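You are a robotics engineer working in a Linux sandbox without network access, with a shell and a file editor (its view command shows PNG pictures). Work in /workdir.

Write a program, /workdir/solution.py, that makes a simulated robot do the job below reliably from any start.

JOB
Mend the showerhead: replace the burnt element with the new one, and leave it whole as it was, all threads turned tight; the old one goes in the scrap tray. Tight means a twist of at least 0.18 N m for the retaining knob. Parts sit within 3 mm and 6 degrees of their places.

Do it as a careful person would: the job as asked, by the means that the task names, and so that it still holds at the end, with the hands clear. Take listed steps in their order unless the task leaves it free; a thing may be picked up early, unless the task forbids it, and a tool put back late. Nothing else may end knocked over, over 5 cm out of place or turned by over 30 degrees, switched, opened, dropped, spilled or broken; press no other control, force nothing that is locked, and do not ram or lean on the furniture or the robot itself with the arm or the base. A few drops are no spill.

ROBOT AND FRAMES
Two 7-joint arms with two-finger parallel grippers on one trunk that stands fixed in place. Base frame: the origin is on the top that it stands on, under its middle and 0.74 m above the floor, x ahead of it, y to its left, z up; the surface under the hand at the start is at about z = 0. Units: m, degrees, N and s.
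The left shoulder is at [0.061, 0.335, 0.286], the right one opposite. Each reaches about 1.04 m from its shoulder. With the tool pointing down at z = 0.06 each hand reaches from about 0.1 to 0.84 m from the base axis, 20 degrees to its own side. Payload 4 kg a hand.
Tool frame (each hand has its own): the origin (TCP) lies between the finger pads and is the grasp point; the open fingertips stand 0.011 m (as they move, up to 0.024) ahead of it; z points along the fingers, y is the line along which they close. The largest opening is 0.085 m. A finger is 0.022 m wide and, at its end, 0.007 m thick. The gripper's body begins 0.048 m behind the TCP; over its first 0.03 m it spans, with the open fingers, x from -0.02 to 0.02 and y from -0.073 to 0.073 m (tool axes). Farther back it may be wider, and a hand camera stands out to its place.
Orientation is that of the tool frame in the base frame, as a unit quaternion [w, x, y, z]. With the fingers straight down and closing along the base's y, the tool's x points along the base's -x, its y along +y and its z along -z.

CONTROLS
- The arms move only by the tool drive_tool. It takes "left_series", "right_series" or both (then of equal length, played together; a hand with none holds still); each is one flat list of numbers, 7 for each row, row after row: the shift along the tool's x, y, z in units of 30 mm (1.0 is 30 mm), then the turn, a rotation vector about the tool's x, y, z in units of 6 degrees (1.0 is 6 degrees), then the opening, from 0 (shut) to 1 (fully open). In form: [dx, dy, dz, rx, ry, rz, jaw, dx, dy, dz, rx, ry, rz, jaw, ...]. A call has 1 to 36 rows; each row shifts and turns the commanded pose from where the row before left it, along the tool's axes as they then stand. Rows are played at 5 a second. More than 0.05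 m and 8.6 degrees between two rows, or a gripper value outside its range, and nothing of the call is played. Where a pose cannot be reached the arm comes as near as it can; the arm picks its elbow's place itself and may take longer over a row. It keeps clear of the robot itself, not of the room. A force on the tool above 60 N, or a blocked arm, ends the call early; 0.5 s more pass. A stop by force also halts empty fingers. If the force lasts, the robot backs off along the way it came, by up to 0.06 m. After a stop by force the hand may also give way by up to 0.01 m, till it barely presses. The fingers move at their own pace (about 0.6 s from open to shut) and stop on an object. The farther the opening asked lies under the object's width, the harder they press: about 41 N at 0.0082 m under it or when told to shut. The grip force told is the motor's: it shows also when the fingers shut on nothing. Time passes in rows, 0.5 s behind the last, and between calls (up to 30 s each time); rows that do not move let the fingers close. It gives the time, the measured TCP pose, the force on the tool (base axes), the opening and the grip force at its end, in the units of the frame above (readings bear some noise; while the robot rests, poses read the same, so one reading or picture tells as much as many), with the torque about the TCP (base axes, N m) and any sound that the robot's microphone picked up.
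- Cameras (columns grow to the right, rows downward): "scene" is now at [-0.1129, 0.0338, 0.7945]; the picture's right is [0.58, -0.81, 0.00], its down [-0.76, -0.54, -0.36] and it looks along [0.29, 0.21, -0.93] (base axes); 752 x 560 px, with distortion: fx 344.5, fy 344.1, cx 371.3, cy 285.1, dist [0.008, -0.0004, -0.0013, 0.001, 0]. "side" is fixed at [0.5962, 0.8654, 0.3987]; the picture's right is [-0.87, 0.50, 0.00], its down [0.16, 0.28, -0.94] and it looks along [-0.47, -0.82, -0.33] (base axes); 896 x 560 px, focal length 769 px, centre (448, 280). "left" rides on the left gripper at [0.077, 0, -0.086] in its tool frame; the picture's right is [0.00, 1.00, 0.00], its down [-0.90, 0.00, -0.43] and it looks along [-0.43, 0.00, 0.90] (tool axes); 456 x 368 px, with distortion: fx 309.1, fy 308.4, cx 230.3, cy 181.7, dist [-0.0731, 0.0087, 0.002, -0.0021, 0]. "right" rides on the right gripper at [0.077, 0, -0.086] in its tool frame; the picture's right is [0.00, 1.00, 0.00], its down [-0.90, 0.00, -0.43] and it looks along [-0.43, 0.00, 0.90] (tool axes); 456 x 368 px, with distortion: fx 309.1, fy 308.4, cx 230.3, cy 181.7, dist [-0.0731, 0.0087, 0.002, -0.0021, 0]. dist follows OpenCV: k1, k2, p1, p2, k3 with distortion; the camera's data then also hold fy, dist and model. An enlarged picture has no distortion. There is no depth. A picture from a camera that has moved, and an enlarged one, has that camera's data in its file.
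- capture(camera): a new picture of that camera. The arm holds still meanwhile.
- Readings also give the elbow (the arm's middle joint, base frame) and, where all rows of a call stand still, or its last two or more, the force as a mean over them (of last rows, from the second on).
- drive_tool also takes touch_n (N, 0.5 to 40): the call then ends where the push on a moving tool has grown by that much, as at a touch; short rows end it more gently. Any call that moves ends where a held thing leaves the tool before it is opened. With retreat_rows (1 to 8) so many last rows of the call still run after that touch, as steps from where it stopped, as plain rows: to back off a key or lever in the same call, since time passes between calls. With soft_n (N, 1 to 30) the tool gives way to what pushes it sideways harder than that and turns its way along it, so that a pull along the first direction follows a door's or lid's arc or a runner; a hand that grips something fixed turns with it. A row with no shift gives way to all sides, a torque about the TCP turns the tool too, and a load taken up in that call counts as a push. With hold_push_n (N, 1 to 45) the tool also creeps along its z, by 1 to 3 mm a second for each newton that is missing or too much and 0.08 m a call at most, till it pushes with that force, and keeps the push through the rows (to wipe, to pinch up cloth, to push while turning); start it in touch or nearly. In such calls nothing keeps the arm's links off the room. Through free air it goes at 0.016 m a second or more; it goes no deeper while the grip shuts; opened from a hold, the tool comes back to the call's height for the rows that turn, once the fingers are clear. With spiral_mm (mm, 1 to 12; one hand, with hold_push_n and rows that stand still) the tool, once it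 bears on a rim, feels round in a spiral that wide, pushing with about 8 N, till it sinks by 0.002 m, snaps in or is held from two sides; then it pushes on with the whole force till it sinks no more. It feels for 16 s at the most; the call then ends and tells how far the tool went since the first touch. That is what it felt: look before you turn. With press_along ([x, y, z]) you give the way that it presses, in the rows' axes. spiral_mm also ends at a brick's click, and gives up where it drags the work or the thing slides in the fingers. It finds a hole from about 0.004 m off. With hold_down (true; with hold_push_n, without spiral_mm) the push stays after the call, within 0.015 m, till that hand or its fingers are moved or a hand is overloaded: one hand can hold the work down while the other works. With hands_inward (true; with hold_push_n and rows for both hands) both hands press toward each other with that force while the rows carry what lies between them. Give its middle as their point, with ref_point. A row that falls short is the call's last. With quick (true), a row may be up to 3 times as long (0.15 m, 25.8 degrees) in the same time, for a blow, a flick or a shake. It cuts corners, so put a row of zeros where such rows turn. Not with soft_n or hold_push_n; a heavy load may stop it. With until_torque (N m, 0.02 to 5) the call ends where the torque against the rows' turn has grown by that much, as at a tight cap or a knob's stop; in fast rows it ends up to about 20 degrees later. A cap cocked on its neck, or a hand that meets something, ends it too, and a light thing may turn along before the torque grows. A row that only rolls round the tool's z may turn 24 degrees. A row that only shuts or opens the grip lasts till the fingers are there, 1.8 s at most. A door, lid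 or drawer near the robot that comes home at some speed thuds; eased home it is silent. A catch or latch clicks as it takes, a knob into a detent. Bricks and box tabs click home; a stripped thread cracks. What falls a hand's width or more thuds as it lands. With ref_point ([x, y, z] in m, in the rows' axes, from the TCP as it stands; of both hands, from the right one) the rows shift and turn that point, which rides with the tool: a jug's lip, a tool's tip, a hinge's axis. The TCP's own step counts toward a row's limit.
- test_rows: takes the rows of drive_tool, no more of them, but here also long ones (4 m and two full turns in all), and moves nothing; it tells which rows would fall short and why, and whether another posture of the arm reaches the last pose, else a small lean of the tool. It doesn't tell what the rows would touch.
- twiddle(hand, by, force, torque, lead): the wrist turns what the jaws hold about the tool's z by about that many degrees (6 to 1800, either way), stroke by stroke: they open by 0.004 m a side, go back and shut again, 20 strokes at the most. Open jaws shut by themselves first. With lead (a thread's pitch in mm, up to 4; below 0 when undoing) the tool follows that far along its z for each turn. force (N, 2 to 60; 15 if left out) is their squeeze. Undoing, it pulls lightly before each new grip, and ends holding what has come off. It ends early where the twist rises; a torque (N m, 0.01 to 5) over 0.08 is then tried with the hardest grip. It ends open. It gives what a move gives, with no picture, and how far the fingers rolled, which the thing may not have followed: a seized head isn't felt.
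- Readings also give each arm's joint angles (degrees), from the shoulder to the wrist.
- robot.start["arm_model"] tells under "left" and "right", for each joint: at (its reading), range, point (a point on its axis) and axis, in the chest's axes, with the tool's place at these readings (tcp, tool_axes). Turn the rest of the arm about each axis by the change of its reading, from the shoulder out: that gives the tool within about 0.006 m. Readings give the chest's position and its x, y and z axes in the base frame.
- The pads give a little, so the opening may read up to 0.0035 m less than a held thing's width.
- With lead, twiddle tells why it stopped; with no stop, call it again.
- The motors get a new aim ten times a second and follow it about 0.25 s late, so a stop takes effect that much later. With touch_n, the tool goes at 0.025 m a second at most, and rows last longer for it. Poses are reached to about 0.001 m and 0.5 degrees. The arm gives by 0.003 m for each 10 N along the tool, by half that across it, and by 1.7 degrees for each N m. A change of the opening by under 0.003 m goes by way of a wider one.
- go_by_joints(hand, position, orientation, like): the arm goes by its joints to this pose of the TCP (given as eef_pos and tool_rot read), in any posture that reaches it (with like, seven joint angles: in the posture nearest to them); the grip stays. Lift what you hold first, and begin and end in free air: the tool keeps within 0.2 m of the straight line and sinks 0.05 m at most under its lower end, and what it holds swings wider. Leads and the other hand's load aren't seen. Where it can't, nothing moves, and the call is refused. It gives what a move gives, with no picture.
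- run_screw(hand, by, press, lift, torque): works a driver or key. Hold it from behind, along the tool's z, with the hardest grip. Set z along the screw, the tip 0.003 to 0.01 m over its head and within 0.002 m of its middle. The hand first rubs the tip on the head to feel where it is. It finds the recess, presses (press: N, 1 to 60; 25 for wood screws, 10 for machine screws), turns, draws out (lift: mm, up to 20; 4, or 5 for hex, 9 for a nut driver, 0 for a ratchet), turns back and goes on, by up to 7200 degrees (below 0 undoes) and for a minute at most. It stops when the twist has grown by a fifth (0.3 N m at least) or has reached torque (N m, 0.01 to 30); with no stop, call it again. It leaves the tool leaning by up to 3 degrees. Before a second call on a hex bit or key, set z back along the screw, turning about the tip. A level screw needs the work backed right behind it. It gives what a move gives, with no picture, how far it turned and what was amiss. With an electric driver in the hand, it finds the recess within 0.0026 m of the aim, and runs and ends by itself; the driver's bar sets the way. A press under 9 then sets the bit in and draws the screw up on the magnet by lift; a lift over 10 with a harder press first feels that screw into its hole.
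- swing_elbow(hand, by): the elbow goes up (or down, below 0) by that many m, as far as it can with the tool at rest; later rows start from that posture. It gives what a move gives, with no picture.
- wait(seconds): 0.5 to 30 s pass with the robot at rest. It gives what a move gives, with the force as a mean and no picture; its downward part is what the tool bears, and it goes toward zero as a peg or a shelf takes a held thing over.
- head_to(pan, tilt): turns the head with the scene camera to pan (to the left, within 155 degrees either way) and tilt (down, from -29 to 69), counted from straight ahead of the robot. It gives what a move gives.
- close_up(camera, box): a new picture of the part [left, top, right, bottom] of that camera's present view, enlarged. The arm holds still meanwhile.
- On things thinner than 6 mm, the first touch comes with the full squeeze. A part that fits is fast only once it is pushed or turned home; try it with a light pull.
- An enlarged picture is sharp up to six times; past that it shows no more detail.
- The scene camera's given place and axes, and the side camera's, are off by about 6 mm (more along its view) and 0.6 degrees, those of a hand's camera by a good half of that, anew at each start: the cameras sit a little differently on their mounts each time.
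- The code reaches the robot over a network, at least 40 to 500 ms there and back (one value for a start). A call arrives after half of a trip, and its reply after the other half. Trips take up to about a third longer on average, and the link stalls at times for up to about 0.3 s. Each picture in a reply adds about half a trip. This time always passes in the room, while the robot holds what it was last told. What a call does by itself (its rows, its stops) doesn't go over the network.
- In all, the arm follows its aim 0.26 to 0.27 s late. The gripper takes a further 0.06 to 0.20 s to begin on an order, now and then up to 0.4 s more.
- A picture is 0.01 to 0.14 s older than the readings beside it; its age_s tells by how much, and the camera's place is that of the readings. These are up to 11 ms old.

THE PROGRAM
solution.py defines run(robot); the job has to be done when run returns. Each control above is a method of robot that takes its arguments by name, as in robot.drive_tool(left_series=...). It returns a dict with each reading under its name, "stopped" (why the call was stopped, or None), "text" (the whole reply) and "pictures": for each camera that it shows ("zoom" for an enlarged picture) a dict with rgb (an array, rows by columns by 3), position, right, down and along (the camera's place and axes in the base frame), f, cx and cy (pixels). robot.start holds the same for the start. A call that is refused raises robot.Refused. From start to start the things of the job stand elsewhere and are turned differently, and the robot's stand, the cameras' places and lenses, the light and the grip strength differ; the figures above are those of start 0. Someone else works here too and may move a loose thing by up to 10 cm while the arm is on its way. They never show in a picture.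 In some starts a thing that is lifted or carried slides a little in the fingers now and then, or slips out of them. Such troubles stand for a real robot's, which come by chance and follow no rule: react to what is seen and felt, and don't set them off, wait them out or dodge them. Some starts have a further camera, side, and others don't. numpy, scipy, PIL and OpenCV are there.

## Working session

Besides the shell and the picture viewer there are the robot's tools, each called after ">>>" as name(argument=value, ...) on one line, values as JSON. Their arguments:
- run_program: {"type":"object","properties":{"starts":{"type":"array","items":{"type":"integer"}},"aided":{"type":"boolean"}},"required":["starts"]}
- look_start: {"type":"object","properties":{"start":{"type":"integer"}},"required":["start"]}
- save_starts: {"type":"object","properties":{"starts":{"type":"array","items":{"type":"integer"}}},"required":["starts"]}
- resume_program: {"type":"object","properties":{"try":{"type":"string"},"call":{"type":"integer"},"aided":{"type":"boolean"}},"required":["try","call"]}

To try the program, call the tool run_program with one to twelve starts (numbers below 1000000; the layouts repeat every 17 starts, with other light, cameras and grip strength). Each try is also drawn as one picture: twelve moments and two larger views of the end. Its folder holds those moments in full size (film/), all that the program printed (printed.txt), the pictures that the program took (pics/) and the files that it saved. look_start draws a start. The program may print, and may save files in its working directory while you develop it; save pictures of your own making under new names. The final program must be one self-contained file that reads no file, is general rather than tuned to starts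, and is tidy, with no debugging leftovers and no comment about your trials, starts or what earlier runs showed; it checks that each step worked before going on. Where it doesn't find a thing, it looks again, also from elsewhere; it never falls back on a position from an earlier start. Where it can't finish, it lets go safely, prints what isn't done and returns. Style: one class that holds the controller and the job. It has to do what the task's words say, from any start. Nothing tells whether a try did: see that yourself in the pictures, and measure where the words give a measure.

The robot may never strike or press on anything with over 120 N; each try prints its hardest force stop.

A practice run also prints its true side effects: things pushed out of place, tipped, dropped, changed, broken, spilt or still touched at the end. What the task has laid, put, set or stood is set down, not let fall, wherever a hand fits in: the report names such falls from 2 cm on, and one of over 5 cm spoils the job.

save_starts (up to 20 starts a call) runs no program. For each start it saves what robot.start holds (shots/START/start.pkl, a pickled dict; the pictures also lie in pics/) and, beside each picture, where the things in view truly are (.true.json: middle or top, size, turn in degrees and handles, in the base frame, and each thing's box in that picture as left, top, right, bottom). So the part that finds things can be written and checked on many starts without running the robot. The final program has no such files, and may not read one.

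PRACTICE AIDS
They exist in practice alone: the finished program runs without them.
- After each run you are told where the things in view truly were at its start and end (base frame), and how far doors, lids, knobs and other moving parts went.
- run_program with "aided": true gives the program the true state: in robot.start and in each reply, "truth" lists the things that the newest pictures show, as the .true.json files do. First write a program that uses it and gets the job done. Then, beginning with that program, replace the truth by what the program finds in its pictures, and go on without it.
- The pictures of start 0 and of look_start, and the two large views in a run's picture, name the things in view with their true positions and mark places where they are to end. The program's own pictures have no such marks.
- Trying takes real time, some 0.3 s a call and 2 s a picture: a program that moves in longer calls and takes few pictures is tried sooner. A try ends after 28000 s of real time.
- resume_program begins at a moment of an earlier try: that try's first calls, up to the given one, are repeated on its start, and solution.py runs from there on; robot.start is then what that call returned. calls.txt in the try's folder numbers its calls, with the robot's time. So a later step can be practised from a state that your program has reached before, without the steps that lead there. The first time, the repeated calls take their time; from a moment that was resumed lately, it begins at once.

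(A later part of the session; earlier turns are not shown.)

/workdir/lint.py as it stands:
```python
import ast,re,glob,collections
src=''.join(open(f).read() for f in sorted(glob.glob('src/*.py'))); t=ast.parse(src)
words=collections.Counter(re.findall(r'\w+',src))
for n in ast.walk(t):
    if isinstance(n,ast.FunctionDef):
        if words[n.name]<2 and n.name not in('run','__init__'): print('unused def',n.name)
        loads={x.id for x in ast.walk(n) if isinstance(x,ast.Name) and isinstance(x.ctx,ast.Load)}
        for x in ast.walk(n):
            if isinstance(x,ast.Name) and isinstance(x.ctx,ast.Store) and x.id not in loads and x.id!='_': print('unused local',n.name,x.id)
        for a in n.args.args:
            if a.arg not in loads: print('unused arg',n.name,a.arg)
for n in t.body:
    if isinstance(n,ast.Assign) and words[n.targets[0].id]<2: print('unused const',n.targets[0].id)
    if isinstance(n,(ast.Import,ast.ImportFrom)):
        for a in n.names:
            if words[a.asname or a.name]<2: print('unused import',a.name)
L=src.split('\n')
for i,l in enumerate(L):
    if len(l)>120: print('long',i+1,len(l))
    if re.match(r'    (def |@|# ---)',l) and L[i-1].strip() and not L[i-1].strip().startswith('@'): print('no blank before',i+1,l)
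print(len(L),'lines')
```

```bash
cd /workdir && cat src/g_handle.py
```

```text
    # ---------------------------------------------------------- handling the parts

    @staticmethod
    def grip_height(name, tilt):
        """The TCP's height over a part's foot. A leaning hand reaches deeper, as far as its fingertips have room."""
        part, lean = PARTS[name], np.radians(abs(tilt))
        tips = TIP_AHEAD * np.cos(lean) + FINGER_WIDTH / 2.0 * np.sin(lean)
        return max(part.grip - 0.013 * lean, part.ledge + tips + 0.001)

    @staticmethod
    def half_height(name, axis):
        """How high a part's middle is over its lowest point."""
        return PARTS[name].height / 2.0 * abs(axis[2]) + PARTS[name].radius * np.hypot(*axis[:2])

    def resting_foot(self, name, place, axis):
        """Where the foot of a part is that rests with its middle over this place."""
        return place + self.half_height(name, axis) * UP - PARTS[name].height / 2.0 * axis

    def leaning_axis(self, hand, yaw, lean):
        """The held part's axis at this yaw, with the hand leaning this much more than for carrying it."""
        return self.tool_axes([0.0, 0.0, 0.0, yaw, self.upright_tilt(hand) + lean]) @ self.held[hand].axis

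    def holds(self, hand, width):
        return abs(self.state[hand + "_width"] - width) < 0.0045

    def grasp(self, hand, name, foot):
        """Grasp an upright part, as the hand is now turned."""
        yaw, tilt = self.aim[hand][3:]
        self.grasp_at(hand, name, np.r_[foot + self.grip_height(name, tilt) * UP, yaw, tilt], foot, UP)

    def grasp_at(self, hand, name, pose, foot, axis):
        """Come down to a pose, and shut the fingers on a part that has this foot and axis."""
        part, held_axis = PARTS[name], self.tool_axes(pose).T @ axis
        width = part.height if abs(held_axis[1]) > 0.5 else part.width
        self.jaw[hand] = (width + FINGER_ROOM) / FULL_OPENING
        middle = foot + part.height / 2.0 * axis
        top = max(middle[2] + self.half_height(name, axis), ROD_TOP if name in self.stack else 0.0)
        self.ease_down(hand, self.raised(pose, max(pose[2] + 0.028, top + TIP_AHEAD + 0.004)))
        if self.move(hand, pose, step=0.005, touch_n=6.0) and self.aim[hand][2] > pose[2] + 0.002:
            raise RuntimeError(f"the fingers met something on the way down to the {name}")
        self.set_jaw(hand, 0.0)
        if not self.holds(hand, width):
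            self.set_jaw(hand, width + FINGER_ROOM)
            raise RuntimeError(f"the fingers missed the {name}")
        tcp, tool = self.measured(hand)
        held_foot = tool.T @ (middle - tcp) * [1.0, 0.0, 1.0] - part.height / 2.0 * held_axis
        self.held[hand] = SimpleNamespace(name=name, foot=held_foot, axis=held_axis, width=width)

    def let_go(self, hand):
        """Open the fingers, and tell where the part's foot stands."""
        foot = self.held_pose(hand)[0]
        width, self.held[hand] = self.held[hand].width, None
        self.set_jaw(hand, width + FINGER_ROOM)
        return foot

    def upright_tilt(self, hand):
        """The hand's tilt at which what it holds stands upright. A part held by its ends lies at any tilt."""
        x, y, z = self.held[hand].axis
        return np.degrees(np.arctan2(x, -z)) if abs(y) < 0.5 else 0.0

    def carrying_pose(self, hand, foot, yaw, lean=0.0):
        """The pose in which the held part has its foot at this place."""
        pose = np.array([0.0, 0.0, 0.0, yaw, self.upright_tilt(hand) + lean])
        pose[:3] = foot - self.tool_axes(pose) @ self.held[hand].foot
        return pose

    def resting_pose(self, hand, place, yaw, lean):
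        """The pose in which the held part, leaning this much, rests on a place."""
        foot = self.resting_foot(self.held[hand].name, place, self.leaning_axis(hand, yaw, lean))
        return self.carrying_pose(hand, foot, yaw, lean)

    def lower(self, hand, pose, slowly_from):
        """Lower the held part to the pose, slowly from this far above. Tell how much higher it came to rest."""
        self.ease_down(hand, self.raised(pose, pose[2] + slowly_from))
        self.move(hand, self.raised(pose, pose[2] - MOST_SLIDE), step=0.004, touch_n=4.0)
        return self.measured(hand)[0][2] - pose[2]

    def set_down(self, hand, place, yaw, lean):
        """Set the held part on a place. If it rests too high, as on some other thing, keep it and tell False."""
        name = self.held[hand].name
        seen = hand in self.mount and name not in self.fallen and self.fit_held(hand)
        if self.lower(hand, self.resting_pose(hand, place, yaw, lean), 0.025) > (0.005 if seen else MOST_SLIDE):
            return False
        axis = self.leaning_axis(hand, yaw, lean)
        self.loose[name] = np.r_[(self.let_go(hand) + PARTS[name].height / 2.0 * axis)[:2], place[2]]
        if name in self.fallen or axis[2] < 0.5:
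            self.fallen[name] = axis
        return True

    def lift(self, hand, foot_height):
        rise = foot_height - self.held_pose(hand)[0][2]
        self.move_to_height(hand, self.aim[hand][2] + max(rise, 0.0), step=0.008)

    def reach_for(self, hand, name, tilts):
        """The cost and the pose for grasping a loose part; else None."""
        foot = self.loose[name]
        like = self.parked_yaw.get((hand, name))
        choices = [choice for tilt in tilts
                   for choice in self.pose_choices(hand, foot, foot[2] + self.grip_height(name, tilt), like, [tilt])]
        return (self.best_pose(hand, choices, self.room([name]))
                or self.best_pose(hand, [(cost + 2.0, pose) for cost, pose in choices], self.room([name, "clutter"])))

    def hover_over(self, hand, name, pose):
        """Go over a loose part, so low that a leaning hand's camera has it in view. Give its fit, or None."""
        foot, part = self.loose[name], PARTS[name]
        in_view = pose[2] + 0.06 / max(np.sin(np.radians(-pose[4])), 0.1)
        self.go_to_rest(OTHER[hand])
        self.travel(hand, self.raised(pose, min(HOVER_HEIGHT, in_view)), pose)
        view = self.close_up(hand, foot + part.height * UP, part.radius + 0.03)
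        return self.confirm(view, name, foot, 0.016, [-0.001, 0.001] if hand in self.mount else None)

    def pick_up(self, hand, name, pose):
        """Look at a loose part and take it, unless it turns out to be elsewhere."""
        expected, found = self.loose[name], self.hover_over(hand, name, pose)
        if found and hand not in self.mount:
            self.calibrate(hand, name, np.r_[found.foot[:2], expected[2]])
            found = self.hover_over(hand, name, pose)
        if not found:
            self.lost = (hand, name)
            found = self.search_for(hand, name, partial(self.find_loose, name=name))
            self.lost, self.loose[name] = None, found.foot
            if np.linalg.norm(found.foot[:2] - expected[:2]) > 0.008:
                return
            found = self.hover_over(hand, name, pose) or found
        foot = np.r_[found.foot[:2], np.clip(found.foot[2], 0.0, TRAY_FLOOR)]
        self.grasp(hand, name, foot)
        del self.loose[name]
        self.lift(hand, foot[2] + 0.03)

    def fetch(self, hand, name):
        """Take a loose part with the hand upright. One that can't be had so is first put on a free place."""
        for _ in range(5):
            if self.held[OTHER[hand]]:
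                self.park(OTHER[hand], taker=hand)
            if self.held[hand] and (self.held[hand].name != name or abs(self.upright_tilt(hand)) > MOST_TILT):
                self.park(hand, taker=hand)
            if self.held[hand]:
                return
            upright = self.reach_for(hand, name, [0.0])
            options = [(upright[0] - 1.5, hand, upright[1])] if upright else []
            if not upright or upright[0] > 1.5:
                for helper, extra in ((hand, 0.0), (OTHER[hand], 1.0)):
                    found = self.reach_for(helper, name, GRASP_TILTS)
                    options += [(found[0] + extra, helper, found[1])] if found else []
            if not options:
                self.give_way(self.loose[name])
                raise RuntimeError(f"neither hand can get at the {name}")
            _, helper, pose = min(options, key=lambda option: option[0])
            self.pick_up(helper, name, pose)
        raise RuntimeError(f"the {name} could not be picked up")

    def free_place(self, hand, taker, lean):
        """The place and yaw for setting the held part on the bare table, off the holder's way and in taker's reach."""
        name, points, room = self.held[hand].name, self.map_points(), self.room()
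        part = PARTS[name]
        spare = self.depth(self.open_at[0] & (self.heights() == 0.0)) - part.radius
        from_rod, from_way = self.showerhead_distance(HOLDER_WAY)
        crowding = np.maximum(0.028 - spare, 0.0) + np.maximum(0.075 + part.radius - from_way, 0.0)
        cost = 3.0 * from_rod + 50.0 * crowding + 10.0 * spare
        cost[(spare < 0.01) | (from_way < 0.035 + part.radius) | (points[..., 0] < 0.02 + part.radius)] = np.inf
        if "new element" in self.loose:
            cost[np.linalg.norm(points - self.loose["new element"][:2], axis=-1) < 0.06 + part.radius] = np.inf
        best = (np.inf, None, None)
        while cost.min() < best[0]:
            cell = np.unravel_index(cost.argmin(), MAP_SHAPE)
            place, place_cost = np.r_[points[cell], 0.0], cost[cell]
            cost[np.linalg.norm(points - place[:2], axis=-1) < 0.025] = np.inf
            choices = [(effort, self.resting_pose(hand, place, pose[3], lean))
                       for effort, pose in self.pose_choices(hand, place, 0.0)]
            found = self.best_pose(hand, choices, room)
            axis = self.leaning_axis(hand, found[1][3], lean) if found else UP
            taken = found and self.best_pose(taker, self.pose_choices(taker, place, part.grip) if axis[2] > 0.5
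                                             else self.turning_choices(taker, name, place, axis), room)
            if taken and place_cost + taken[0] + found[0] < best[0]:
                best = (place_cost + taken[0] + found[0], place, found[1][3])
        if best[1] is None:
            raise RuntimeError(f"there is no free place for the {name}")
        return best[1:]

    def park(self, hand, taker):
        """Set the held part down on a free place: upright if the hand can lean that far, else on its side or top."""
        name, tilt = self.held[hand].name, self.upright_tilt(hand)
        lean = next(lean for lean in (0.0, 90.0, -90.0, 180.0, -180.0) if TILT_RANGE[0] < tilt + lean < TILT_RANGE[1])
        for _ in range(5):
            place, yaw = self.free_place(hand, taker, lean)
            pose = self.resting_pose(hand, place, yaw, lean)
            self.go_to_rest(OTHER[hand])
            if (self.try_travel(hand, self.raised(pose, self.hover_height(hand)), pose)
                    and self.is_bare(hand, place, PARTS[name].radius + 0.005)
                    and self.set_down(hand, place, yaw, lean)):
                self.parked_yaw[hand, name] = yaw
                return
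            self.open_at[0] &= np.linalg.norm(self.map_points() - place[:2], axis=-1) > PARTS[name].radius
        raise RuntimeError(f"the {name} could not be set down")

    def is_scrapped(self, name):
        return name == "burnt element" and name in self.loose and self.tray[self.map_cells(self.loose[name])]

    def reach_tray(self, hand):
        """The cost and the pose for standing the burnt element in the scrap tray; else None."""
        depth = self.depth(self.tray)
        height = TRAY_FLOOR + PARTS["burnt element"].grip
        inner = np.argwhere(depth > min(0.04, depth.max() - 0.008))
        cells = [tuple(cell) for cell in inner if not np.any(cell % 2)]
        choices = [(cost + 30.0 * (depth.max() - depth[cell]), pose) for cell in cells[::len(cells) // 12 + 1]
                   for cost, pose in self.pose_choices(hand, self.map_points()[cell], height, None, TRAY_TILTS)[::2]]
        return self.best_pose(hand, choices, self.room(["burnt element"]))

    # --------------------------------------------------- standing up a fallen part

    def poses_along(self, hand, place, height, direction, tilts):
        """Poses over a place, with their costs, in which the fingers close at right angles to a direction."""
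        middle = self.facing_out(hand, place)
        choices = self.pose_choices(hand, place, height, middle + self.wrap(self.bearing(direction) - middle), tilts)
        return [(abs(pose[3] - middle) / 90.0 + 0.4 * tilts.index(pose[4]), pose) for _, pose in choices
                if abs(self.heading(pose[3] + 90.0) @ direction[:2]) < 0.1]

    def turning_choices(self, hand, name, place, axis):
        """The same for a grasp from which a fallen part can be turned. Best is a hand that leans to the part's top."""
        height = place[2] + max(LOWEST_GRIP, self.half_height(name, axis) + 0.008)
        half_width = PARTS[name].radius if abs(axis[2]) > 0.5 else PARTS[name].height / 2.0
        choices = []
        for cost, pose in self.poses_along(hand, place, height, axis, TURNING_TILTS):
            leaning = np.sign(pose[4]) * self.heading(pose[3])
            pose[:2] += max(LOWEST_GRIP - half_width, 0.008) * leaning
            choices.append((cost + 4.0 * (leaning @ axis[:2] < -0.5), pose))
        return choices

    def lifting_choices(self, hand, name, place, axis):
        """The same for taking it away from a tight spot. The fingers stay high, and take a lying part by its ends."""
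        height = place[2] + (PARTS[name].height + 0.008 if abs(axis[2]) > 0.5 else HIGH_GRIP)
        choices = self.poses_along(hand, place, height, np.cross(axis, UP), GRASP_TILTS)
        for _, pose in choices:
            pose[:2] -= 0.015 * self.tool_axes(pose)[:2, 2]
        return choices

    def reach_fallen(self, name):
        """Go over a fallen part, to turn it or, if it is hemmed in, to take it away. Give the hand and its grasp."""
        place, axis = self.loose[name], self.fallen[name]
        for choices, without, leeway in ((self.turning_choices, [name], 0.0),
                                         (self.lifting_choices, [name, "clutter"], 0.01)):
            for hand in (self.worker, OTHER[self.worker]):
                found = self.best_pose(hand, choices(hand, name, place + leeway * UP, axis), self.room(without))
                if found:
                    pose = self.raised(found[1], found[1][2] - leeway)
                    self.go_to_rest(OTHER[hand])
                    if self.try_travel(hand, self.raised(pose, HOVER_HEIGHT), pose):
                        return hand, pose
        self.give_way(place)
        raise RuntimeError(f"neither hand can get at the fallen {name}")

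    def take_from_rose(self):
        """Take the knob if it has fallen on the rose, with the fingers closing past the rod. Tell if it was there."""
        hand = self.worker
        for _ in range(2):
            foot = self.knob_on_rose(self.close_up(hand, self.seat("knob"), 0.07))
            if foot is None:
                return False
            outward = self.heading(self.bearing(foot[:2] - self.rod))
            choices = self.poses_along(hand, foot, foot[2] + PARTS["knob"].grip, outward, (0.0,))
            found = self.best_pose(hand, choices, self.room(["showerhead"]))
            if found is None:
                raise RuntimeError(f"the {hand} hand can not get at the knob on the rose")
            self.travel(hand, self.raised(found[1], HOVER_HEIGHT), found[1])
        self.grasp(hand, "knob", foot)
        self.fallen["knob"] = UP
        self.lift(hand, ROD_TOP + 0.008)
        return True

    def stand_up(self, name):
        """Turn a fallen part, a quarter turn at a time, till it is seen to stand upright."""
        for _ in range(6):
            for hand in HANDS:
                if self.held[hand]:
                    self.park(hand, taker=hand)
            if not self.view_fallen(name, self.loose[name]):
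                self.lost = (self.worker, name)
                raise RuntimeError(f"the {name} is not where it was")
            place, axis = self.loose[name], self.fallen[name]
            if axis[2] > 0.5 or self.is_scrapped(name):
                del self.fallen[name]
                return
            hand, pose = self.reach_fallen(name)
            self.grasp_at(hand, name, pose, self.resting_foot(name, place, axis), axis)
            del self.loose[name]
            self.move_to_height(hand, self.aim[hand][2] + 0.03, step=0.008)
        raise RuntimeError(f"the {name} could not be stood up")

    # ----------------------------------------------------------- holding the pipe

    def shift_showerhead(self, bonus=lambda goal: 0.0):
        """Slide the showerhead by its top part to the place nearby where the hands have the most room."""
        hand, name = self.worker, self.stack[-1]
        from_rod, from_pipe = self.showerhead_distance()
        outline, room = self.map_points()[(from_rod < 0.055) | (from_pipe < 0.015)], self.room(["showerhead"])[0]
        goals = [self.found_at + MOST_SHIFT * self.heading(angle) for angle in range(0, 360, 30)]
        goals = [goal for goal in goals if room[self.map_cells(outline + goal - self.rod)].min() > 0.005]
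        merits = [self.room_merit(goal, {}) + bonus(goal) for goal in goals]
        if max(merits, default=-np.inf) > -np.inf:
            self.view_showerhead()
            self.grasp(hand, name, self.seat(name))
            shift = goals[np.argmax(merits)] - self.rod
            self.move(hand, self.aim[hand] + np.r_[shift, 0.0, 0.0, 0.0], step=0.004, touch_n=15.0)
            self.rod = self.let_go(hand)[:2]

    def give_way(self, place):
        """Slide the showerhead away from a place, if it is so near that it may keep the hands from it."""
        from_rod, from_pipe = self.showerhead_distance()
        gaps = np.minimum(from_rod - 0.055, from_pipe - 0.015)
        if self.stack and gaps[self.map_cells(place)] < 0.07:
            self.shift_showerhead(lambda goal: 200.0 * gaps[self.map_cells(place[:2] + self.rod - goal)])

    def make_room(self):
        """Clear the loose parts from the holder's way; if they are not what hinders, shift the showerhead."""
        hand, from_way = self.worker, self.showerhead_distance(HOLDER_WAY)[1]
        if self.room_merit(self.rod, self.loose) > -np.inf:
            return
        if self.held[hand]:
            self.park(hand, taker=hand)
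        if self.room_merit(self.rod, {}) == -np.inf:
            return self.shift_showerhead()
        gaps = {name: from_way[self.map_cells(place)] - PARTS[name].radius for name, place in self.loose.items()}
        for name in sorted(gaps, key=gaps.get):
            if name != "burnt element" and self.room_merit(self.rod, self.loose) == -np.inf:
                self.fetch(hand, name)
                self.park(hand, taker=hand)

    def hold_pipe(self):
        """Take the pipe with the other hand while the worker waits over the rod."""
        hand, holder = self.worker, OTHER[self.worker]
        self.view_pipe()
        plan = self.plan_hold(hand, self.joints(hand), self.aim[hand])
        if plan is None:
            self.make_room()
            self.worker = None
            raise RuntimeError("the hands have no room to work at the showerhead together")
        self.move(hand, np.r_[self.rod, HOVER_HEIGHT, plan.wait_yaw, 0.0])
        self.jaw[holder] = PIPE_OPENING / FULL_OPENING
        planned, grip = self.rod, self.pipe_pose(plan.lean)
        plan.retreat = self.pipe_pose(plan.lean, PIPE_APPROACH)
        if not self.travel_by_joints(holder, plan.retreat, grip, [plan.elbow_out]):
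            raise RuntimeError(f"the {holder} hand has no free way to the pipe")
        self.hold = plan
        if not self.measure_rod() or np.linalg.norm(self.rod - planned) > 0.004:
            raise RuntimeError("the showerhead has been moved")
        self.move(holder, self.pipe_pose(plan.lean, 0.04))
        if self.move(holder, grip, step=0.006, touch_n=6.0):
            raise RuntimeError("the fingers met something on the way to the pipe")
        if abs(self.set_jaw(holder, 0.0) - PIPE_WIDTH) > 0.004:
            raise RuntimeError("the fingers missed the pipe")
        view = self.measure_rod()
        if not view:
            raise RuntimeError("the showerhead could not be measured")
        return view

    def release_pipe(self):
        """Raise the worker to where it waits, and take the holder away."""
        hand, holder = OTHER[self.hold.holder], self.hold.holder
        waiting = np.r_[self.aim[hand][:3], self.hold.wait_yaw, self.aim[hand][4]]
        self.move(hand, waiting)
        self.move_to_height(hand, max(waiting[2], self.hover_height(hand)), step=0.03)
        self.set_jaw(holder, PIPE_OPENING)
        self.move(holder, self.hold.retreat, step=0.03)
        self.hold = None
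        self.go_to_rest(holder)

    # ------------------------------------------------------------------ the knob

    def grasp_knob(self, view):
        """Take the knob where the picture shows it on its thread. Give its place."""
        foot = self.foot_on_rod(view, "knob")
        if foot is None:
            raise RuntimeError("the knob is not on the rod")
        foot[2] = np.clip(foot[2], PARTS["knob"].seat, THREAD_START)
        self.grasp(self.worker, "knob", foot)
        self.held[self.worker].foot = PARTS["knob"].grip * UP
        return foot

    def turn_knob(self, foot, yaw, step=ROLL_STEP, **options):
        """Turn the held knob along its thread. Give its new place, and whether the torque ended the turn."""
        hand = self.worker
        start = self.aim[hand][3]
        yaws = np.linspace(start, yaw, 1 + int(np.ceil(abs(yaw - start) / step - 1e-6)))
        follow = self.carrying_pose(hand, foot + PITCH * (yaw - start) / 360.0 * UP, yaw)
        stopped = self.drive(hand, [*(self.carrying_pose(hand, foot, turned) for turned in yaws), follow], **options)
        return foot + PITCH * (self.aim[hand][3] - start) / 360.0 * UP, stopped

    def regrip_knob(self, foot, yaw):
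        """Open the fingers, roll the hand to this yaw and take the knob again, in its middle."""
        hand, grip, width = self.worker, PARTS["knob"].grip, PARTS["knob"].width
        start = np.r_[foot + grip * UP, self.aim[hand][3], 0.0]
        roll = [self.aim[hand], *self.line(self.aim[hand], start), start,
                *self.line(start, np.r_[start[:3], yaw, 0.0], turn=ROLL_STEP)]
        self.held[hand] = None
        self.drive(hand, roll + roll[-1:] * 2, [(width + FINGER_ROOM) / FULL_OPENING] * len(roll) + [0.0] * 2)
        if not self.holds(hand, width):
            raise RuntimeError("the fingers missed the knob")
        self.held[hand] = SimpleNamespace(name="knob", foot=grip * UP, axis=-UP, width=width)

    def knob_is_on_thread(self):
        """Try the held knob with a light pull."""
        hand = self.worker
        rest = self.aim[hand]
        for rise in (0.002, 0.004):
            self.drive(hand, [self.raised(rest, rest[2] + rise)] * 3)
            pull = -self.mean_force(hand)[2]
            if pull > 3.0:
                break
        self.drive(hand, [rest])
        return pull > 3.0

    def lift_knob(self):
        """Lift the held knob off the rod if its thread lets it go. Tell whether it is off."""
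        hand = self.worker
        rest = self.aim[hand]
        if self.knob_is_on_thread() or self.move_to_height(hand, rest[2] + 0.016, step=0.003, touch_n=5.0):
            self.move(hand, rest, step=0.004)
            return False
        return True

    def tighten_knob(self, foot):
        """Turn the seated knob on, slowly, as far as the pads take it along. Tell whether it measures tight."""
        hand, (low, high) = self.worker, self.hold.stroke
        if self.aim[hand][3] < low + 3.0 * LAST_TURN:
            self.regrip_knob(foot, min(low + 5.0 * LAST_TURN, high))
        twists = []
        for _ in range(3):
            self.drive(hand, self.line(self.aim[hand], self.aim[hand] - [0.0, 0.0, 0.0, LAST_TURN, 0.0], turn=4.0))
            twists.append(self.state[hand + "_ft_torque"][2])
        return np.median(twists) >= TIGHT_TORQUE

    def try_thread(self, place, yaw):
        """Set the held knob on the rod at this place and turn it under a light push. Tell whether the thread took."""
        hand, foot = self.worker, np.r_[place, THREAD_START]
        rest = self.lower(hand, self.carrying_pose(hand, foot, yaw), 0.014)
        pressed = max(min(rest - 0.0015, -0.001), rest - 0.005)
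        self.turn_knob(foot + pressed * UP, yaw - THREAD_TURN, step=8.0)
        self.move_to_height(hand, self.measured(hand)[0][2])
        if self.knob_is_on_thread():
            return True
        self.lift(hand, THREAD_START + 0.014)
        return False

    def start_thread(self):
        """Get the held knob onto its thread, trying round the rod's middle if need be."""
        hand = self.worker
        yaw = max(self.hold.wait_yaw, self.hold.stroke[0] + THREAD_TURN)
        for radius, count in THREAD_SEARCHES:
            self.move(hand, np.r_[self.rod, HOVER_HEIGHT, yaw, 0.0], step=0.008, still=1)
            self.measure_rod()
            self.fit_held(hand)
            places = [self.rod] + [self.rod + radius * self.heading(yaw + 360.0 * k / count) for k in range(count)]
            if any(self.try_thread(place, yaw) for place in places):
                return
        raise RuntimeError("the knob did not take on the thread")
```

```bash
cd /workdir && OMP_NUM_THREADS=1 timeout 500 python sim3.py 1 2 3 2>&1 | tail -n 8
```

```text
1 map 110 chamber [0.301 0.075] -162 0.0 right OK [0, 1] 70 s cpu 6 0.0268 
2 map 118 new element [0.285 0.354] 68 0.0 right OK [0, 1] 123 s cpu 6 0.0046 
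3 map 118 new element [0.33  0.384] 172 0.0 right OK [0, 1] 61 s cpu 9 0.0046 
```

```bash
cd /workdir && cat src/*.py > solution.py && python lint.py && cp solution.py final_v4.py && md5sum solution.py && grep -n "truth\|open(\|pickle\|imwrite\|savez" solution.py
```

```text
2181 lines
e679ba3036223ef672ce795f355b6c6b  solution.py
```

>>> run_program(starts=[149,150,151,152,153,154,155,156,157,158,159,160])

```text
start 149: the program ran to its end; ended at 632 s after 338 calls; force stops 0; side effects: none; picture: runs/038_start149/film.png
truly, at the start (base frame, m): shower body middle [0.219, 0.152, 0.064], turned 168.0 degrees; spray rose middle [0.183, 0.16, 0.091], turned 168.0 degrees; new element middle [0.171, 0.287, 0.026], turned -170.0 degrees; retaining knob middle [0.183, 0.16, 0.125], turned 168.0 degrees; shower scrap top [0.204, -0.115, 0.004], turned -86.0 degrees; small orange t-shirt middle [0.379, 0.43, 0.023]; leaflet middle [0.603, 0.036, 0.133], turned -88.0 degrees; red plug middle [0.298, 0.545, 0.006], turned 55.0 degrees; red lead middle [0.413, 0.564, 0.002]; black plug middle [0.348, 0.603, 0.006], turned -75.0 degrees; red plug middle [0.298, 0.583, 0.006], turned -84.0 degrees; black plug middle [0.348, 0.641, 0.006], turned -70.0 degrees; black lead middle [0.462, 0.622, 0.002]; yellow plug middle [0.298, 0.661, 0.006], turned 69.0 degrees; scrap tray middle [0.204, -0.115, 0.011], turned -86.0 degrees; yellow lead middle [0.412, 0.68, 0.002]
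truly, at the end (base frame, m): shower body middle [0.217, 0.152, 0.064], turned 170.0 degrees; spray rose middle [0.181, 0.158, 0.091], turned 172.0 degrees; new element middle [0.181, 0.158, 0.052], turned -114.0 degrees; retaining knob middle [0.181, 0.158, 0.125], turned 141.0 degrees; burnt element middle [0.2, -0.119, 0.026], turned 159.0 degrees; shower scrap top [0.204, -0.115, 0.004], turned -86.0 degrees; black plug middle [0.348, 0.603, 0.006], turned -75.0 degrees; red plug middle [0.298, 0.545, 0.006], turned 55.0 degrees; red plug middle [0.298, 0.583, 0.006], turned -84.0 degrees; white plug middle [0.298, -0.5, 0.006], turned 89.0 degrees; blue plug middle [0.348, -0.481, 0.006], turned 86.0 degrees; black plug middle [0.348, 0.641, 0.006], turned -70.0 degrees; red lead middle [0.413, 0.564, 0.002]; small orange t-shirt middle [0.379, 0.43, 0.023]; blue plug middle [0.348, -0.443, 0.006], turned -75.0 degrees; green plug middle [0.298, -0.423, 0.006], turned -79.0 degrees
The showerhead is mended.

start 150: the program ran to its end; ended at 772 s after 390 calls; force stops 0; side effects: none; picture: runs/038_start150/film.png
truly, at the start (base frame, m): shower body middle [0.219, 0.027, 0.064], turned 145.0 degrees; spray rose middle [0.19, 0.048, 0.091], turned 145.0 degrees; new element middle [0.036, 0.171, 0.022], turned -125.0 degrees; retaining knob middle [0.19, 0.048, 0.125], turned 145.0 degrees; shower scrap top [0.192, -0.237, 0.004], turned -92.0 degrees; small orange t-shirt middle [0.379, 0.33, 0.023]; leaflet middle [0.585, 0.012, 0.133], turned -95.0 degrees; red lead middle [0.413, 0.464, 0.002]; small yellow t-shirt middle [0.374, -0.353, 0.021]; red plug middle [0.298, 0.445, 0.006], turned 55.0 degrees; spares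 tray middle [0.215, 0.217, 0.011], turned -89.0 degrees; black lead middle [0.462, 0.522, 0.002]; red plug middle [0.298, 0.483, 0.006], turned -84.0 degrees; scrap tray middle [0.192, -0.237, 0.011], turned -92.0 degrees; black plug middle [0.348, 0.541, 0.006], turned -70.0 degrees; yellow lead middle [0.412, 0.58, 0.002]
truly, at the end (base frame, m): shower body middle [0.217, 0.03, 0.064], turned 147.0 degrees; spray rose middle [0.187, 0.05, 0.091], turned 146.0 degrees; new element middle [0.186, 0.05, 0.052], turned 147.0 degrees; retaining knob middle [0.186, 0.05, 0.125], turned 123.0 degrees; burnt element middle [0.181, -0.254, 0.026], turned 160.0 degrees; shower scrap top [0.192, -0.237, 0.004], turned -92.0 degrees; blue plug middle [0.348, -0.543, 0.006], turned -75.0 degrees; blue plug middle [0.348, -0.581, 0.006], turned 86.0 degrees; black plug middle [0.348, 0.541, 0.006], turned -70.0 degrees; green plug middle [0.298, -0.523, 0.006], turned -79.0 degrees; white plug middle [0.298, -0.6, 0.006], turned 89.0 degrees; green plug middle [0.298, -0.485, 0.006], turned -77.0 degrees; red plug middle [0.298, 0.483, 0.006], turned -84.0 degrees; yellow lead middle [0.412, 0.58, 0.002]; green lead middle [0.412, -0.504, 0.002]; red plug middle [0.298, 0.445, 0.006], turned 55.0 degrees
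Trouble: the right arm was stopped: stopped in row 8 (right hand): the held thing left the tool; the commanded pose is now the measured one.
The showerhead is mended.

start 151: the program ran to its end; ended at 662 s after 360 calls; force stops 0; side effects: none; picture: runs/038_start151/film.png
truly, at the start (base frame, m): shower body middle [0.174, 0.104, 0.064], turned -163.0 degrees; spray rose middle [0.14, 0.093, 0.091], turned -163.0 degrees; new element middle [0.139, 0.234, 0.022], turned 94.0 degrees; retaining knob middle [0.14, 0.093, 0.125], turned -163.0 degrees; shower scrap top [0.246, -0.134, 0.004], turned -86.0 degrees; red lead middle [0.463, 0.564, 0.002]; black lead middle [0.512, 0.622, 0.002]; small orange t-shirt middle [0.429, 0.43, 0.023]; black plug middle [0.398, 0.603, 0.006], turned -75.0 degrees; yellow lead middle [0.462, 0.68, 0.002]; black plug middle [0.398, 0.641, 0.006], turned -70.0 degrees; red plug middle [0.348, 0.545, 0.006], turned 55.0 degrees; red plug middle [0.348, 0.583, 0.006], turned -84.0 degrees; yellow plug middle [0.348, 0.661, 0.006], turned 69.0 degrees; yellow plug middle [0.348, 0.699, 0.006], turned -80.0 degrees; leaflet middle [0.614, 0.096, 0.133], turned -90.0 degrees
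truly, at the end (base frame, m): shower body middle [0.173, 0.106, 0.064], turned -162.0 degrees; spray rose middle [0.139, 0.095, 0.091], turned -158.0 degrees; new element middle [0.139, 0.095, 0.052], turned -179.0 degrees; retaining knob middle [0.139, 0.095, 0.125], turned 176.0 degrees; burnt element middle [0.251, -0.129, 0.026], turned 152.0 degrees; shower scrap top [0.246, -0.134, 0.004], turned -86.0 degrees; red plug middle [0.348, 0.545, 0.006], turned 55.0 degrees; red plug middle [0.348, 0.583, 0.006], turned -84.0 degrees; white plug middle [0.348, -0.5, 0.006], turned 89.0 degrees; black plug middle [0.398, 0.603, 0.006], turned -75.0 degrees; blue plug middle [0.398, -0.481, 0.006], turned 86.0 degrees; black plug middle [0.398, 0.641, 0.006], turned -70.0 degrees; yellow plug middle [0.348, 0.661, 0.006], turned 69.0 degrees; small orange t-shirt middle [0.429, 0.43, 0.023]; blue plug middle [0.398, -0.443, 0.006], turned -75.0 degrees; red lead middle [0.463, 0.564, 0.002]
Trouble: the right arm was stopped: stopped in row 4 (right hand): the held thing left the tool; the commanded pose is now the measured one.
The showerhead is mended.

start 152: the program ran to its end; ended at 642 s after 341 calls; force stops 0; side effects: none; picture: runs/038_start152/film.png
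truly, at the start (base frame, m): shower body middle [0.203, 0.185, 0.064], turned 172.0 degrees; spray rose middle [0.168, 0.19, 0.091], turned 172.0 degrees; new element middle [0.293, 0.352, 0.026], turned -31.0 degrees; retaining knob middle [0.168, 0.19, 0.125], turned 172.0 degrees; shower scrap top [0.234, -0.086, 0.004], turned -78.0 degrees; small orange t-shirt middle [0.429, 0.48, 0.023]; red lead middle [0.463, 0.614, 0.002]; leaflet middle [0.632, 0.001, 0.133], turned -93.0 degrees; black plug middle [0.398, 0.653, 0.006], turned -75.0 degrees; red plug middle [0.348, 0.595, 0.006], turned 55.0 degrees; black lead middle [0.512, 0.672, 0.002]; red plug middle [0.348, 0.633, 0.006], turned -84.0 degrees; scrap tray middle [0.234, -0.086, 0.011], turned -78.0 degrees; black plug middle [0.398, 0.691, 0.006], turned -70.0 degrees; yellow lead middle [0.462, 0.73, 0.002]; small yellow t-shirt middle [0.424, -0.203, 0.021]
truly, at the end (base frame, m): shower body middle [0.203, 0.187, 0.064], turned 171.0 degrees; spray rose middle [0.167, 0.192, 0.091], turned 171.0 degrees; new element middle [0.167, 0.192, 0.052], turned -25.0 degrees; retaining knob middle [0.167, 0.192, 0.125], turned 133.0 degrees; burnt element middle [0.24, -0.1, 0.026], turned 155.0 degrees; shower scrap top [0.234, -0.086, 0.004], turned -78.0 degrees; red plug middle [0.348, 0.595, 0.006], turned 55.0 degrees; small orange t-shirt middle [0.429, 0.48, 0.023]; red plug middle [0.348, 0.633, 0.006], turned -84.0 degrees; black plug middle [0.398, 0.653, 0.006], turned -75.0 degrees; white plug middle [0.348, -0.45, 0.006], turned 89.0 degrees; blue plug middle [0.398, -0.431, 0.006], turned 86.0 degrees; black plug middle [0.398, 0.691, 0.006], turned -70.0 degrees; red lead middle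 [0.463, 0.614, 0.002]; yellow plug middle [0.348, 0.711, 0.006], turned 69.0 degrees; blue plug middle [0.398, -0.393, 0.006], turned -75.0 degrees
The showerhead is mended.

start 153: the program ran to its end; ended at 834 s after 433 calls; force stops 0; side effects: none; picture: runs/038_start153/film.png
truly, at the start (base frame, m): shower body middle [0.152, 0.166, 0.064], turned 133.0 degrees; spray rose middle [0.127, 0.192, 0.091], turned 133.0 degrees; new element middle [0.263, 0.438, 0.026], turned -4.0 degrees; retaining knob middle [0.127, 0.192, 0.125], turned 133.0 degrees; shower scrap top [0.237, -0.074, 0.004], turned -88.0 degrees; black plug middle [0.398, 0.653, 0.006], turned -75.0 degrees; red lead middle [0.463, 0.614, 0.002]; black plug middle [0.398, 0.691, 0.006], turned -70.0 degrees; red plug middle [0.348, 0.595, 0.006], turned 55.0 degrees; red plug middle [0.348, 0.633, 0.006], turned -84.0 degrees; small orange t-shirt middle [0.429, 0.48, 0.023]; black lead middle [0.512, 0.672, 0.002]; leaflet middle [0.598, 0.156, 0.133], turned -89.0 degrees; yellow lead middle [0.462, 0.73, 0.002]; yellow plug middle [0.348, 0.711, 0.006], turned 69.0 degrees; yellow plug middle [0.348, 0.749, 0.006], turned -80.0 degrees
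truly, at the end (base frame, m): shower body middle [0.154, 0.17, 0.064], turned 134.0 degrees; heating chamber middle [0.129, 0.197, 0.056], turned 132.0 degrees; spray rose middle [0.129, 0.196, 0.091], turned 134.0 degrees; new element middle [0.129, 0.196, 0.052], turned 166.0 degrees; retaining knob middle [0.129, 0.196, 0.125], turned 108.0 degrees; burnt element middle [0.23, -0.08, 0.026], turned 158.0 degrees; shower scrap top [0.237, -0.074, 0.004], turned -88.0 degrees; red plug middle [0.348, 0.595, 0.006], turned 55.0 degrees; small orange t-shirt middle [0.429, 0.48, 0.023]; red plug middle [0.348, 0.633, 0.006], turned -84.0 degrees; black plug middle [0.398, 0.653, 0.006], turned -75.0 degrees; white plug middle [0.348, -0.45, 0.006], turned 89.0 degrees; blue plug middle [0.398, -0.431, 0.006], turned 86.0 degrees; black plug middle [0.398, 0.691, 0.006], turned -70.0 degrees; red lead middle [0.463, 0.614, 0.002]; yellow plug middle [0.348, 0.711, 0.006], turned 69.0 degrees
The showerhead is mended.

start 154: the program ran to its end; ended at 724 s after 323 calls; force stops 0; side effects: none; picture: runs/038_start154/film.png
truly, at the start (base frame, m): shower body middle [0.279, -0.052, 0.064], turned -150.0 degrees; spray rose middle [0.248, -0.07, 0.091], turned -150.0 degrees; new element middle [0.162, 0.221, 0.026], turned -37.0 degrees; retaining knob middle [0.248, -0.07, 0.125], turned -150.0 degrees; shower scrap top [0.188, -0.278, 0.004], turned -89.0 degrees; small yellow t-shirt middle [0.374, -0.403, 0.021]; leaflet middle [0.58, -0.007, 0.133], turned -90.0 degrees; green lead middle [0.412, -0.554, 0.002]; green plug middle [0.298, -0.535, 0.006], turned -77.0 degrees; scrap tray middle [0.188, -0.278, 0.011],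 turned -89.0 degrees; green plug middle [0.298, -0.573, 0.006], turned -79.0 degrees; blue plug middle [0.348, -0.593, 0.006], turned -75.0 degrees; small orange t-shirt middle [0.379, 0.28, 0.023]; blue lead middle [0.462, -0.612, 0.002]; blue plug middle [0.348, -0.631, 0.006], turned 86.0 degrees; white plug middle [0.298, -0.65, 0.006], turned 89.0 degrees
truly, at the end (base frame, m): shower body middle [0.279, -0.053, 0.064], turned -150.0 degrees; spray rose middle [0.248, -0.071, 0.091], turned -150.0 degrees; new element middle [0.247, -0.071, 0.052], turned -4.0 degrees; retaining knob middle [0.247, -0.071, 0.125], turned -173.0 degrees; burnt element middle [0.192, -0.292, 0.026], turned 153.0 degrees; shower scrap top [0.187, -0.278, 0.004], turned -89.0 degrees; blue plug middle [0.348, -0.593, 0.006], turned -75.0 degrees; green plug middle [0.298, -0.573, 0.006], turned -79.0 degrees; yellow plug middle [0.298, 0.549, 0.006], turned -80.0 degrees; green plug middle [0.298, -0.535, 0.006], turned -77.0 degrees; yellow plug middle [0.298, 0.511, 0.006], turned 69.0 degrees; black plug middle [0.348, 0.491, 0.006], turned -70.0 degrees; blue plug middle [0.348, -0.631, 0.006], turned 86.0 degrees; green lead middle [0.412, -0.554, 0.002]; yellow lead middle [0.412, 0.53, 0.002]; white plug middle [0.298, -0.65, 0.006], turned 89.0 degrees
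The showerhead is mended.

start 155: the program ran to its end; ended at 618 s after 323 calls; force stops 0; side effects: none; picture: runs/038_start155/film.png
truly, at the start (base frame, m): shower body middle [0.255, -0.097, 0.064], turned -146.0 degrees; spray rose middle [0.226, -0.117, 0.091], turned -146.0 degrees; new element middle [0.204, 0.25, 0.022], turned 43.0 degrees; retaining knob middle [0.226, -0.117, 0.125], turned -146.0 degrees; shower scrap top [0.211, -0.294, 0.004], turned -102.0 degrees; leaflet middle [0.563, -0.154, 0.133], turned -89.0 degrees; bean cup middle [0.88, -0.07, 0.168], turned 0.0 degrees; small yellow t-shirt middle [0.374, -0.453, 0.021]; maize cup middle [0.88, 0.08, 0.168], turned 0.0 degrees; scrap tray middle [0.211, -0.294, 0.011], turned -102.0 degrees; small orange t-shirt middle [0.379, 0.23, 0.023]
truly, at the end (base frame, m): shower body middle [0.25, -0.095, 0.064], turned -145.0 degrees; spray rose middle [0.221, -0.116, 0.091], turned -146.0 degrees; new element middle [0.22, -0.116, 0.052], turned 48.0 degrees; retaining knob middle [0.22, -0.116, 0.125], turned -168.0 degrees; shower scrap top [0.211, -0.294, 0.004], turned -102.0 degrees; green plug middle [0.298, -0.585, 0.006], turned -77.0 degrees; small yellow t-shirt middle [0.374, -0.453, 0.021]; yellow plug middle [0.298, 0.499, 0.006], turned -80.0 degrees; green plug middle [0.298, -0.623, 0.006], turned -79.0 degrees; blue plug middle [0.348, -0.643, 0.006], turned -75.0 degrees; green lead middle [0.412, -0.604, 0.002]; yellow plug middle [0.298, 0.461, 0.006], turned 69.0 degrees; black plug middle [0.348, 0.441, 0.006], turned -70.0 degrees; yellow lead middle [0.412, 0.48, 0.002]; blue plug middle [0.348, -0.681, 0.006], turned 86.0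 degrees; white plug middle [0.298, -0.7, 0.006], turned 89.0 degrees
The showerhead is mended.

start 156: the program ran to its end; ended at 665 s after 344 calls; force stops 0; side effects: none; picture: runs/038_start156/film.png
truly, at the start (base frame, m): shower body middle [0.209, 0.107, 0.064], turned -164.0 degrees; spray rose middle [0.175, 0.098, 0.091], turned -164.0 degrees; new element middle [0.217, 0.225, 0.022], turned 133.0 degrees; retaining knob middle [0.175, 0.098, 0.125], turned -164.0 degrees; shower scrap top [0.257, -0.089, 0.004], turned -106.0 degrees; small orange t-shirt middle [0.429, 0.43, 0.023]; scrap tray middle [0.257, -0.089, 0.011], turned -106.0 degrees; leaflet middle [0.592, 0.078, 0.133], turned -72.0 degrees; red lead middle [0.463, 0.564, 0.002]; red plug middle [0.348, 0.545, 0.006], turned 55.0 degrees; black plug middle [0.398, 0.603, 0.006], turned -75.0 degrees; red plug middle [0.348, 0.583, 0.006], turned -84.0 degrees; black lead middle [0.512, 0.622, 0.002]; small yellow t-shirt middle [0.424, -0.253, 0.021]; spares tray middle [0.249, 0.356, 0.011], turned -101.0 degrees; black plug middle [0.398, 0.641, 0.006], turned -70.0 degrees
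truly, at the end (base frame, m): shower body middle [0.133, 0.11, 0.064], turned -163.0 degrees; spray rose middle [0.099, 0.1, 0.091], turned -164.0 degrees; new element middle [0.099, 0.1, 0.052], turned 133.0 degrees; retaining knob middle [0.099, 0.1, 0.125], turned -166.0 degrees; burnt element middle [0.251, -0.09, 0.026], turned 161.0 degrees; shower scrap top [0.257, -0.089, 0.004], turned -106.0 degrees; red plug middle [0.348, 0.545, 0.006], turned 55.0 degrees; red plug middle [0.348, 0.583, 0.006], turned -84.0 degrees; white plug middle [0.348, -0.5, 0.006], turned 89.0 degrees; black plug middle [0.398, 0.603, 0.006], turned -75.0 degrees; blue plug middle [0.398, -0.481, 0.006], turned 86.0 degrees; black plug middle [0.398, 0.641, 0.006], turned -70.0 degrees; yellow plug middle [0.348, 0.661, 0.006], turned 69.0 degrees; small orange t-shirt middle [0.429, 0.43, 0.023]; blue plug middle [0.398, -0.443, 0.006], turned -75.0 degrees; red lead middle [0.463, 0.564, 0.002]
The showerhead is mended.

start 157: the program ran to its end; ended at 609 s after 326 calls; force stops 0; side effects: none; picture: runs/038_start157/film.png
truly, at the start (base frame, m): shower body middle [0.313, -0.088, 0.064], turned -155.0 degrees; spray rose middle [0.28, -0.103, 0.091], turned -155.0 degrees; new element middle [0.237, 0.16, 0.026], turned -145.0 degrees; retaining knob middle [0.28, -0.103, 0.125], turned -155.0 degrees; shower scrap top [0.227, -0.286, 0.004], turned -96.0 degrees; small yellow t-shirt middle [0.374, -0.453, 0.021]; leaflet middle [0.576, -0.139, 0.133], turned -93.0 degrees; scrap tray middle [0.227, -0.286, 0.011], turned -96.0 degrees; green lead middle [0.412, -0.604, 0.002]; green plug middle [0.298, -0.585, 0.006], turned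 -77.0 degrees; green plug middle [0.298, -0.623, 0.006], turned -79.0 degrees; small orange t-shirt middle [0.379, 0.23, 0.023]; blue plug middle [0.348, -0.643, 0.006], turned -75.0 degrees; blue lead middle [0.462, -0.662, 0.002]; blue plug middle [0.348, -0.681, 0.006], turned 86.0 degrees; spares tray middle [0.204, 0.119, 0.011], turned -87.0 degrees
truly, at the end (base frame, m): shower body middle [0.312, -0.09, 0.064], turned -155.0 degrees; heating chamber middle [0.279, -0.106, 0.056], turned -154.0 degrees; strainer disc middle [0.28, -0.105, 0.09], turned -140.0 degrees; spray rose middle [0.279, -0.105, 0.091], turned -155.0 degrees; new element middle [0.279, -0.105, 0.052], turned -104.0 degrees; retaining knob middle [0.279, -0.105, 0.125], turned -32.0 degrees; burnt element middle [0.22, -0.301, 0.026], turned -95.0 degrees; shower scrap top [0.227, -0.286, 0.004], turned -96.0 degrees; green plug middle [0.298, -0.585, 0.006], turned -77.0 degrees; small yellow t-shirt middle [0.374, -0.453, 0.021]; green plug middle [0.298, -0.623, 0.006], turned -79.0 degrees; yellow plug middle [0.298, 0.499, 0.006], turned -80.0 degrees; blue plug middle [0.348, -0.643, 0.006], turned -75.0 degrees; green lead middle [0.412, -0.604, 0.002]; yellow plug middle [0.298, 0.461, 0.006], turned 69.0 degrees; black plug middle [0.348, 0.441, 0.006], turned -70.0 degrees
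The showerhead is mended.

start 158: the program ran to its end; ended at 759 s after 388 calls; force stops 0; side effects: none; picture: runs/038_start158/film.png
truly, at the start (base frame, m): shower body middle [0.15, 0.158, 0.064], turned 157.0 degrees; spray rose middle [0.117, 0.172, 0.091], turned 157.0 degrees; new element middle [0.266, 0.512, 0.022], turned -116.0 degrees; retaining knob middle [0.117, 0.172, 0.125], turned 157.0 degrees; shower scrap top [0.245, -0.078, 0.004], turned -91.0 degrees; small orange t-shirt middle [0.429, 0.48, 0.023]; red lead middle [0.463, 0.614, 0.002]; red plug middle [0.348, 0.595, 0.006], turned 55.0 degrees; black plug middle [0.398, 0.653, 0.006], turned -75.0 degrees; red plug middle [0.348, 0.633, 0.006], turned -84.0 degrees; black plug middle [0.398, 0.691, 0.006], turned -70.0 degrees; black lead middle [0.512, 0.672, 0.002]; yellow plug middle [0.348, 0.711, 0.006], turned 69.0 degrees; yellow lead middle [0.462, 0.73, 0.002]; scrap tray middle [0.245, -0.078, 0.011], turned -91.0 degrees; yellow plug middle [0.348, 0.749, 0.006], turned -80.0 degrees
truly, at the end (base frame, m): shower body middle [0.15, 0.16, 0.064], turned 158.0 degrees; heating chamber middle [0.117, 0.174, 0.056], turned 158.0 degrees; strainer disc middle [0.116, 0.173, 0.09], turned 157.0 degrees; spray rose middle [0.117, 0.173, 0.091], turned 150.0 degrees; new element middle [0.117, 0.174, 0.052], turned -161.0 degrees; retaining knob middle [0.117, 0.174, 0.125], turned 134.0 degrees; burnt element middle [0.251, -0.069, 0.026], turned 153.0 degrees; shower scrap top [0.245, -0.078, 0.004], turned -91.0 degrees; red plug middle [0.348, 0.595, 0.006], turned 55.0 degrees; small orange t-shirt middle [0.429, 0.48, 0.023]; red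 plug middle [0.348, 0.633, 0.006], turned -84.0 degrees; black plug middle [0.398, 0.653, 0.006], turned -75.0 degrees; white plug middle [0.348, -0.45, 0.006], turned 89.0 degrees; blue plug middle [0.398, -0.431, 0.006], turned 86.0 degrees; black plug middle [0.398, 0.691, 0.006], turned -70.0 degrees; red lead middle [0.463, 0.614, 0.002]
The showerhead is mended.

start 159: the program ran to its end; ended at 659 s after 346 calls; force stops 0; side effects: none; picture: runs/038_start159/film.png
truly, at the start (base frame, m): shower body middle [0.182, 0.018, 0.064], turned -161.0 degrees; spray rose middle [0.148, 0.007, 0.091], turned -161.0 degrees; new element middle [0.056, 0.24, 0.022], turned 126.0 degrees; retaining knob middle [0.148, 0.007, 0.125], turned -161.0 degrees; shower scrap top [0.211, -0.191, 0.004], turned -94.0 degrees; leaflet middle [0.538, -0.034, 0.133], turned -89.0 degrees; small orange t-shirt middle [0.379, 0.33, 0.023]; small yellow t-shirt middle [0.374, -0.353, 0.021]; scrap tray middle [0.211, -0.191, 0.011], turned -94.0 degrees; spares tray middle [0.219, 0.229, 0.011], turned -84.0 degrees; red plug middle [0.298, 0.445, 0.006], turned 55.0 degrees; red lead middle [0.413, 0.464, 0.002]; red plug middle [0.298, 0.483, 0.006], turned -84.0 degrees; black plug middle [0.348, 0.503, 0.006], turned -75.0 degrees; black lead middle [0.462, 0.522, 0.002]
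truly, at the end (base frame, m): shower body middle [0.185, 0.016, 0.064], turned -161.0 degrees; spray rose middle [0.151, 0.004, 0.091], turned -163.0 degrees; new element middle [0.151, 0.004, 0.052], turned 172.0 degrees; retaining knob middle [0.151, 0.004, 0.125], turned -178.0 degrees; burnt element middle [0.201, -0.199, 0.026], turned -177.0 degrees; shower scrap top [0.211, -0.191, 0.004], turned -94.0 degrees; blue plug middle [0.348, -0.543, 0.006], turned -75.0 degrees; blue plug middle [0.348, -0.581, 0.006], turned 86.0 degrees; black plug middle [0.348, 0.541, 0.006], turned -70.0 degrees; yellow plug middle [0.298, 0.561, 0.006], turned 69.0 degrees; green plug middle [0.298, -0.523, 0.006], turned -79.0 degrees; white plug middle [0.298, -0.6, 0.006], turned 89.0 degrees; black plug middle [0.348, 0.503, 0.006], turned -75.0 degrees; yellow plug middle [0.298, 0.599, 0.006], turned -80.0 degrees; green plug middle [0.298, -0.485, 0.006], turned -77.0 degrees; red plug middle [0.298, 0.483, 0.006], turned -84.0 degrees
The showerhead is mended.

start 160: the program ran to its end; ended at 609 s after 323 calls; force stops 0; side effects: none; picture: runs/038_start160/film.png
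truly, at the start (base frame, m): shower body middle [0.232, -0.089, 0.064], turned -133.0 degrees; spray rose middle [0.208, -0.115, 0.091], turned -133.0 degrees; new element middle [0.203, 0.141, 0.026], turned 161.0 degrees; retaining knob middle [0.208, -0.115, 0.125], turned -133.0 degrees; shower scrap top [0.226, -0.293, 0.004], turned -84.0 degrees; leaflet middle [0.603, -0.088, 0.133], turned -88.0 degrees; green lead middle [0.412, -0.604, 0.002]; small yellow t-shirt middle [0.374, -0.453, 0.021]; blue lead middle [0.462, -0.662, 0.002]; blue plug middle [0.348, -0.643, 0.006], turned -75.0 degrees; blue plug middle [0.348, -0.681, 0.006], turned 86.0 degrees; green plug middle [0.298, -0.585, 0.006], turned -77.0 degrees; green plug middle [0.298, -0.623, 0.006], turned -79.0 degrees; bean cup middle [0.88, -0.07, 0.168], turned 0.0 degrees; white plug middle [0.298, -0.7, 0.006], turned 89.0 degrees; maize cup middle [0.88, 0.08, 0.168], turned 0.0 degrees
truly, at the end (base frame, m): shower body middle [0.232, -0.089, 0.064], turned -135.0 degrees; spray rose middle [0.207, -0.115, 0.091], turned -135.0 degrees; new element middle [0.207, -0.115, 0.052], turned 143.0 degrees; retaining knob middle [0.207, -0.115, 0.125], turned -163.0 degrees; burnt element middle [0.236, -0.262, 0.026], turned -117.0 degrees; shower scrap top [0.226, -0.293, 0.004], turned -84.0 degrees; green plug middle [0.298, -0.585, 0.006], turned -77.0 degrees; small yellow t-shirt middle [0.374, -0.453, 0.021]; green plug middle [0.298, -0.623, 0.006], turned -79.0 degrees; blue plug middle [0.348, -0.643, 0.006], turned -75.0 degrees; green lead middle [0.412, -0.604, 0.002]; yellow plug middle [0.298, 0.461, 0.006], turned 69.0 degrees; black plug middle [0.348, 0.441,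 0.006], turned -70.0 degrees; yellow lead middle [0.412, 0.48, 0.002]; blue plug middle [0.348, -0.681, 0.006], turned 86.0 degrees; white plug middle [0.298, -0.7, 0.006], turned 89.0 degrees
The showerhead is mended.
```

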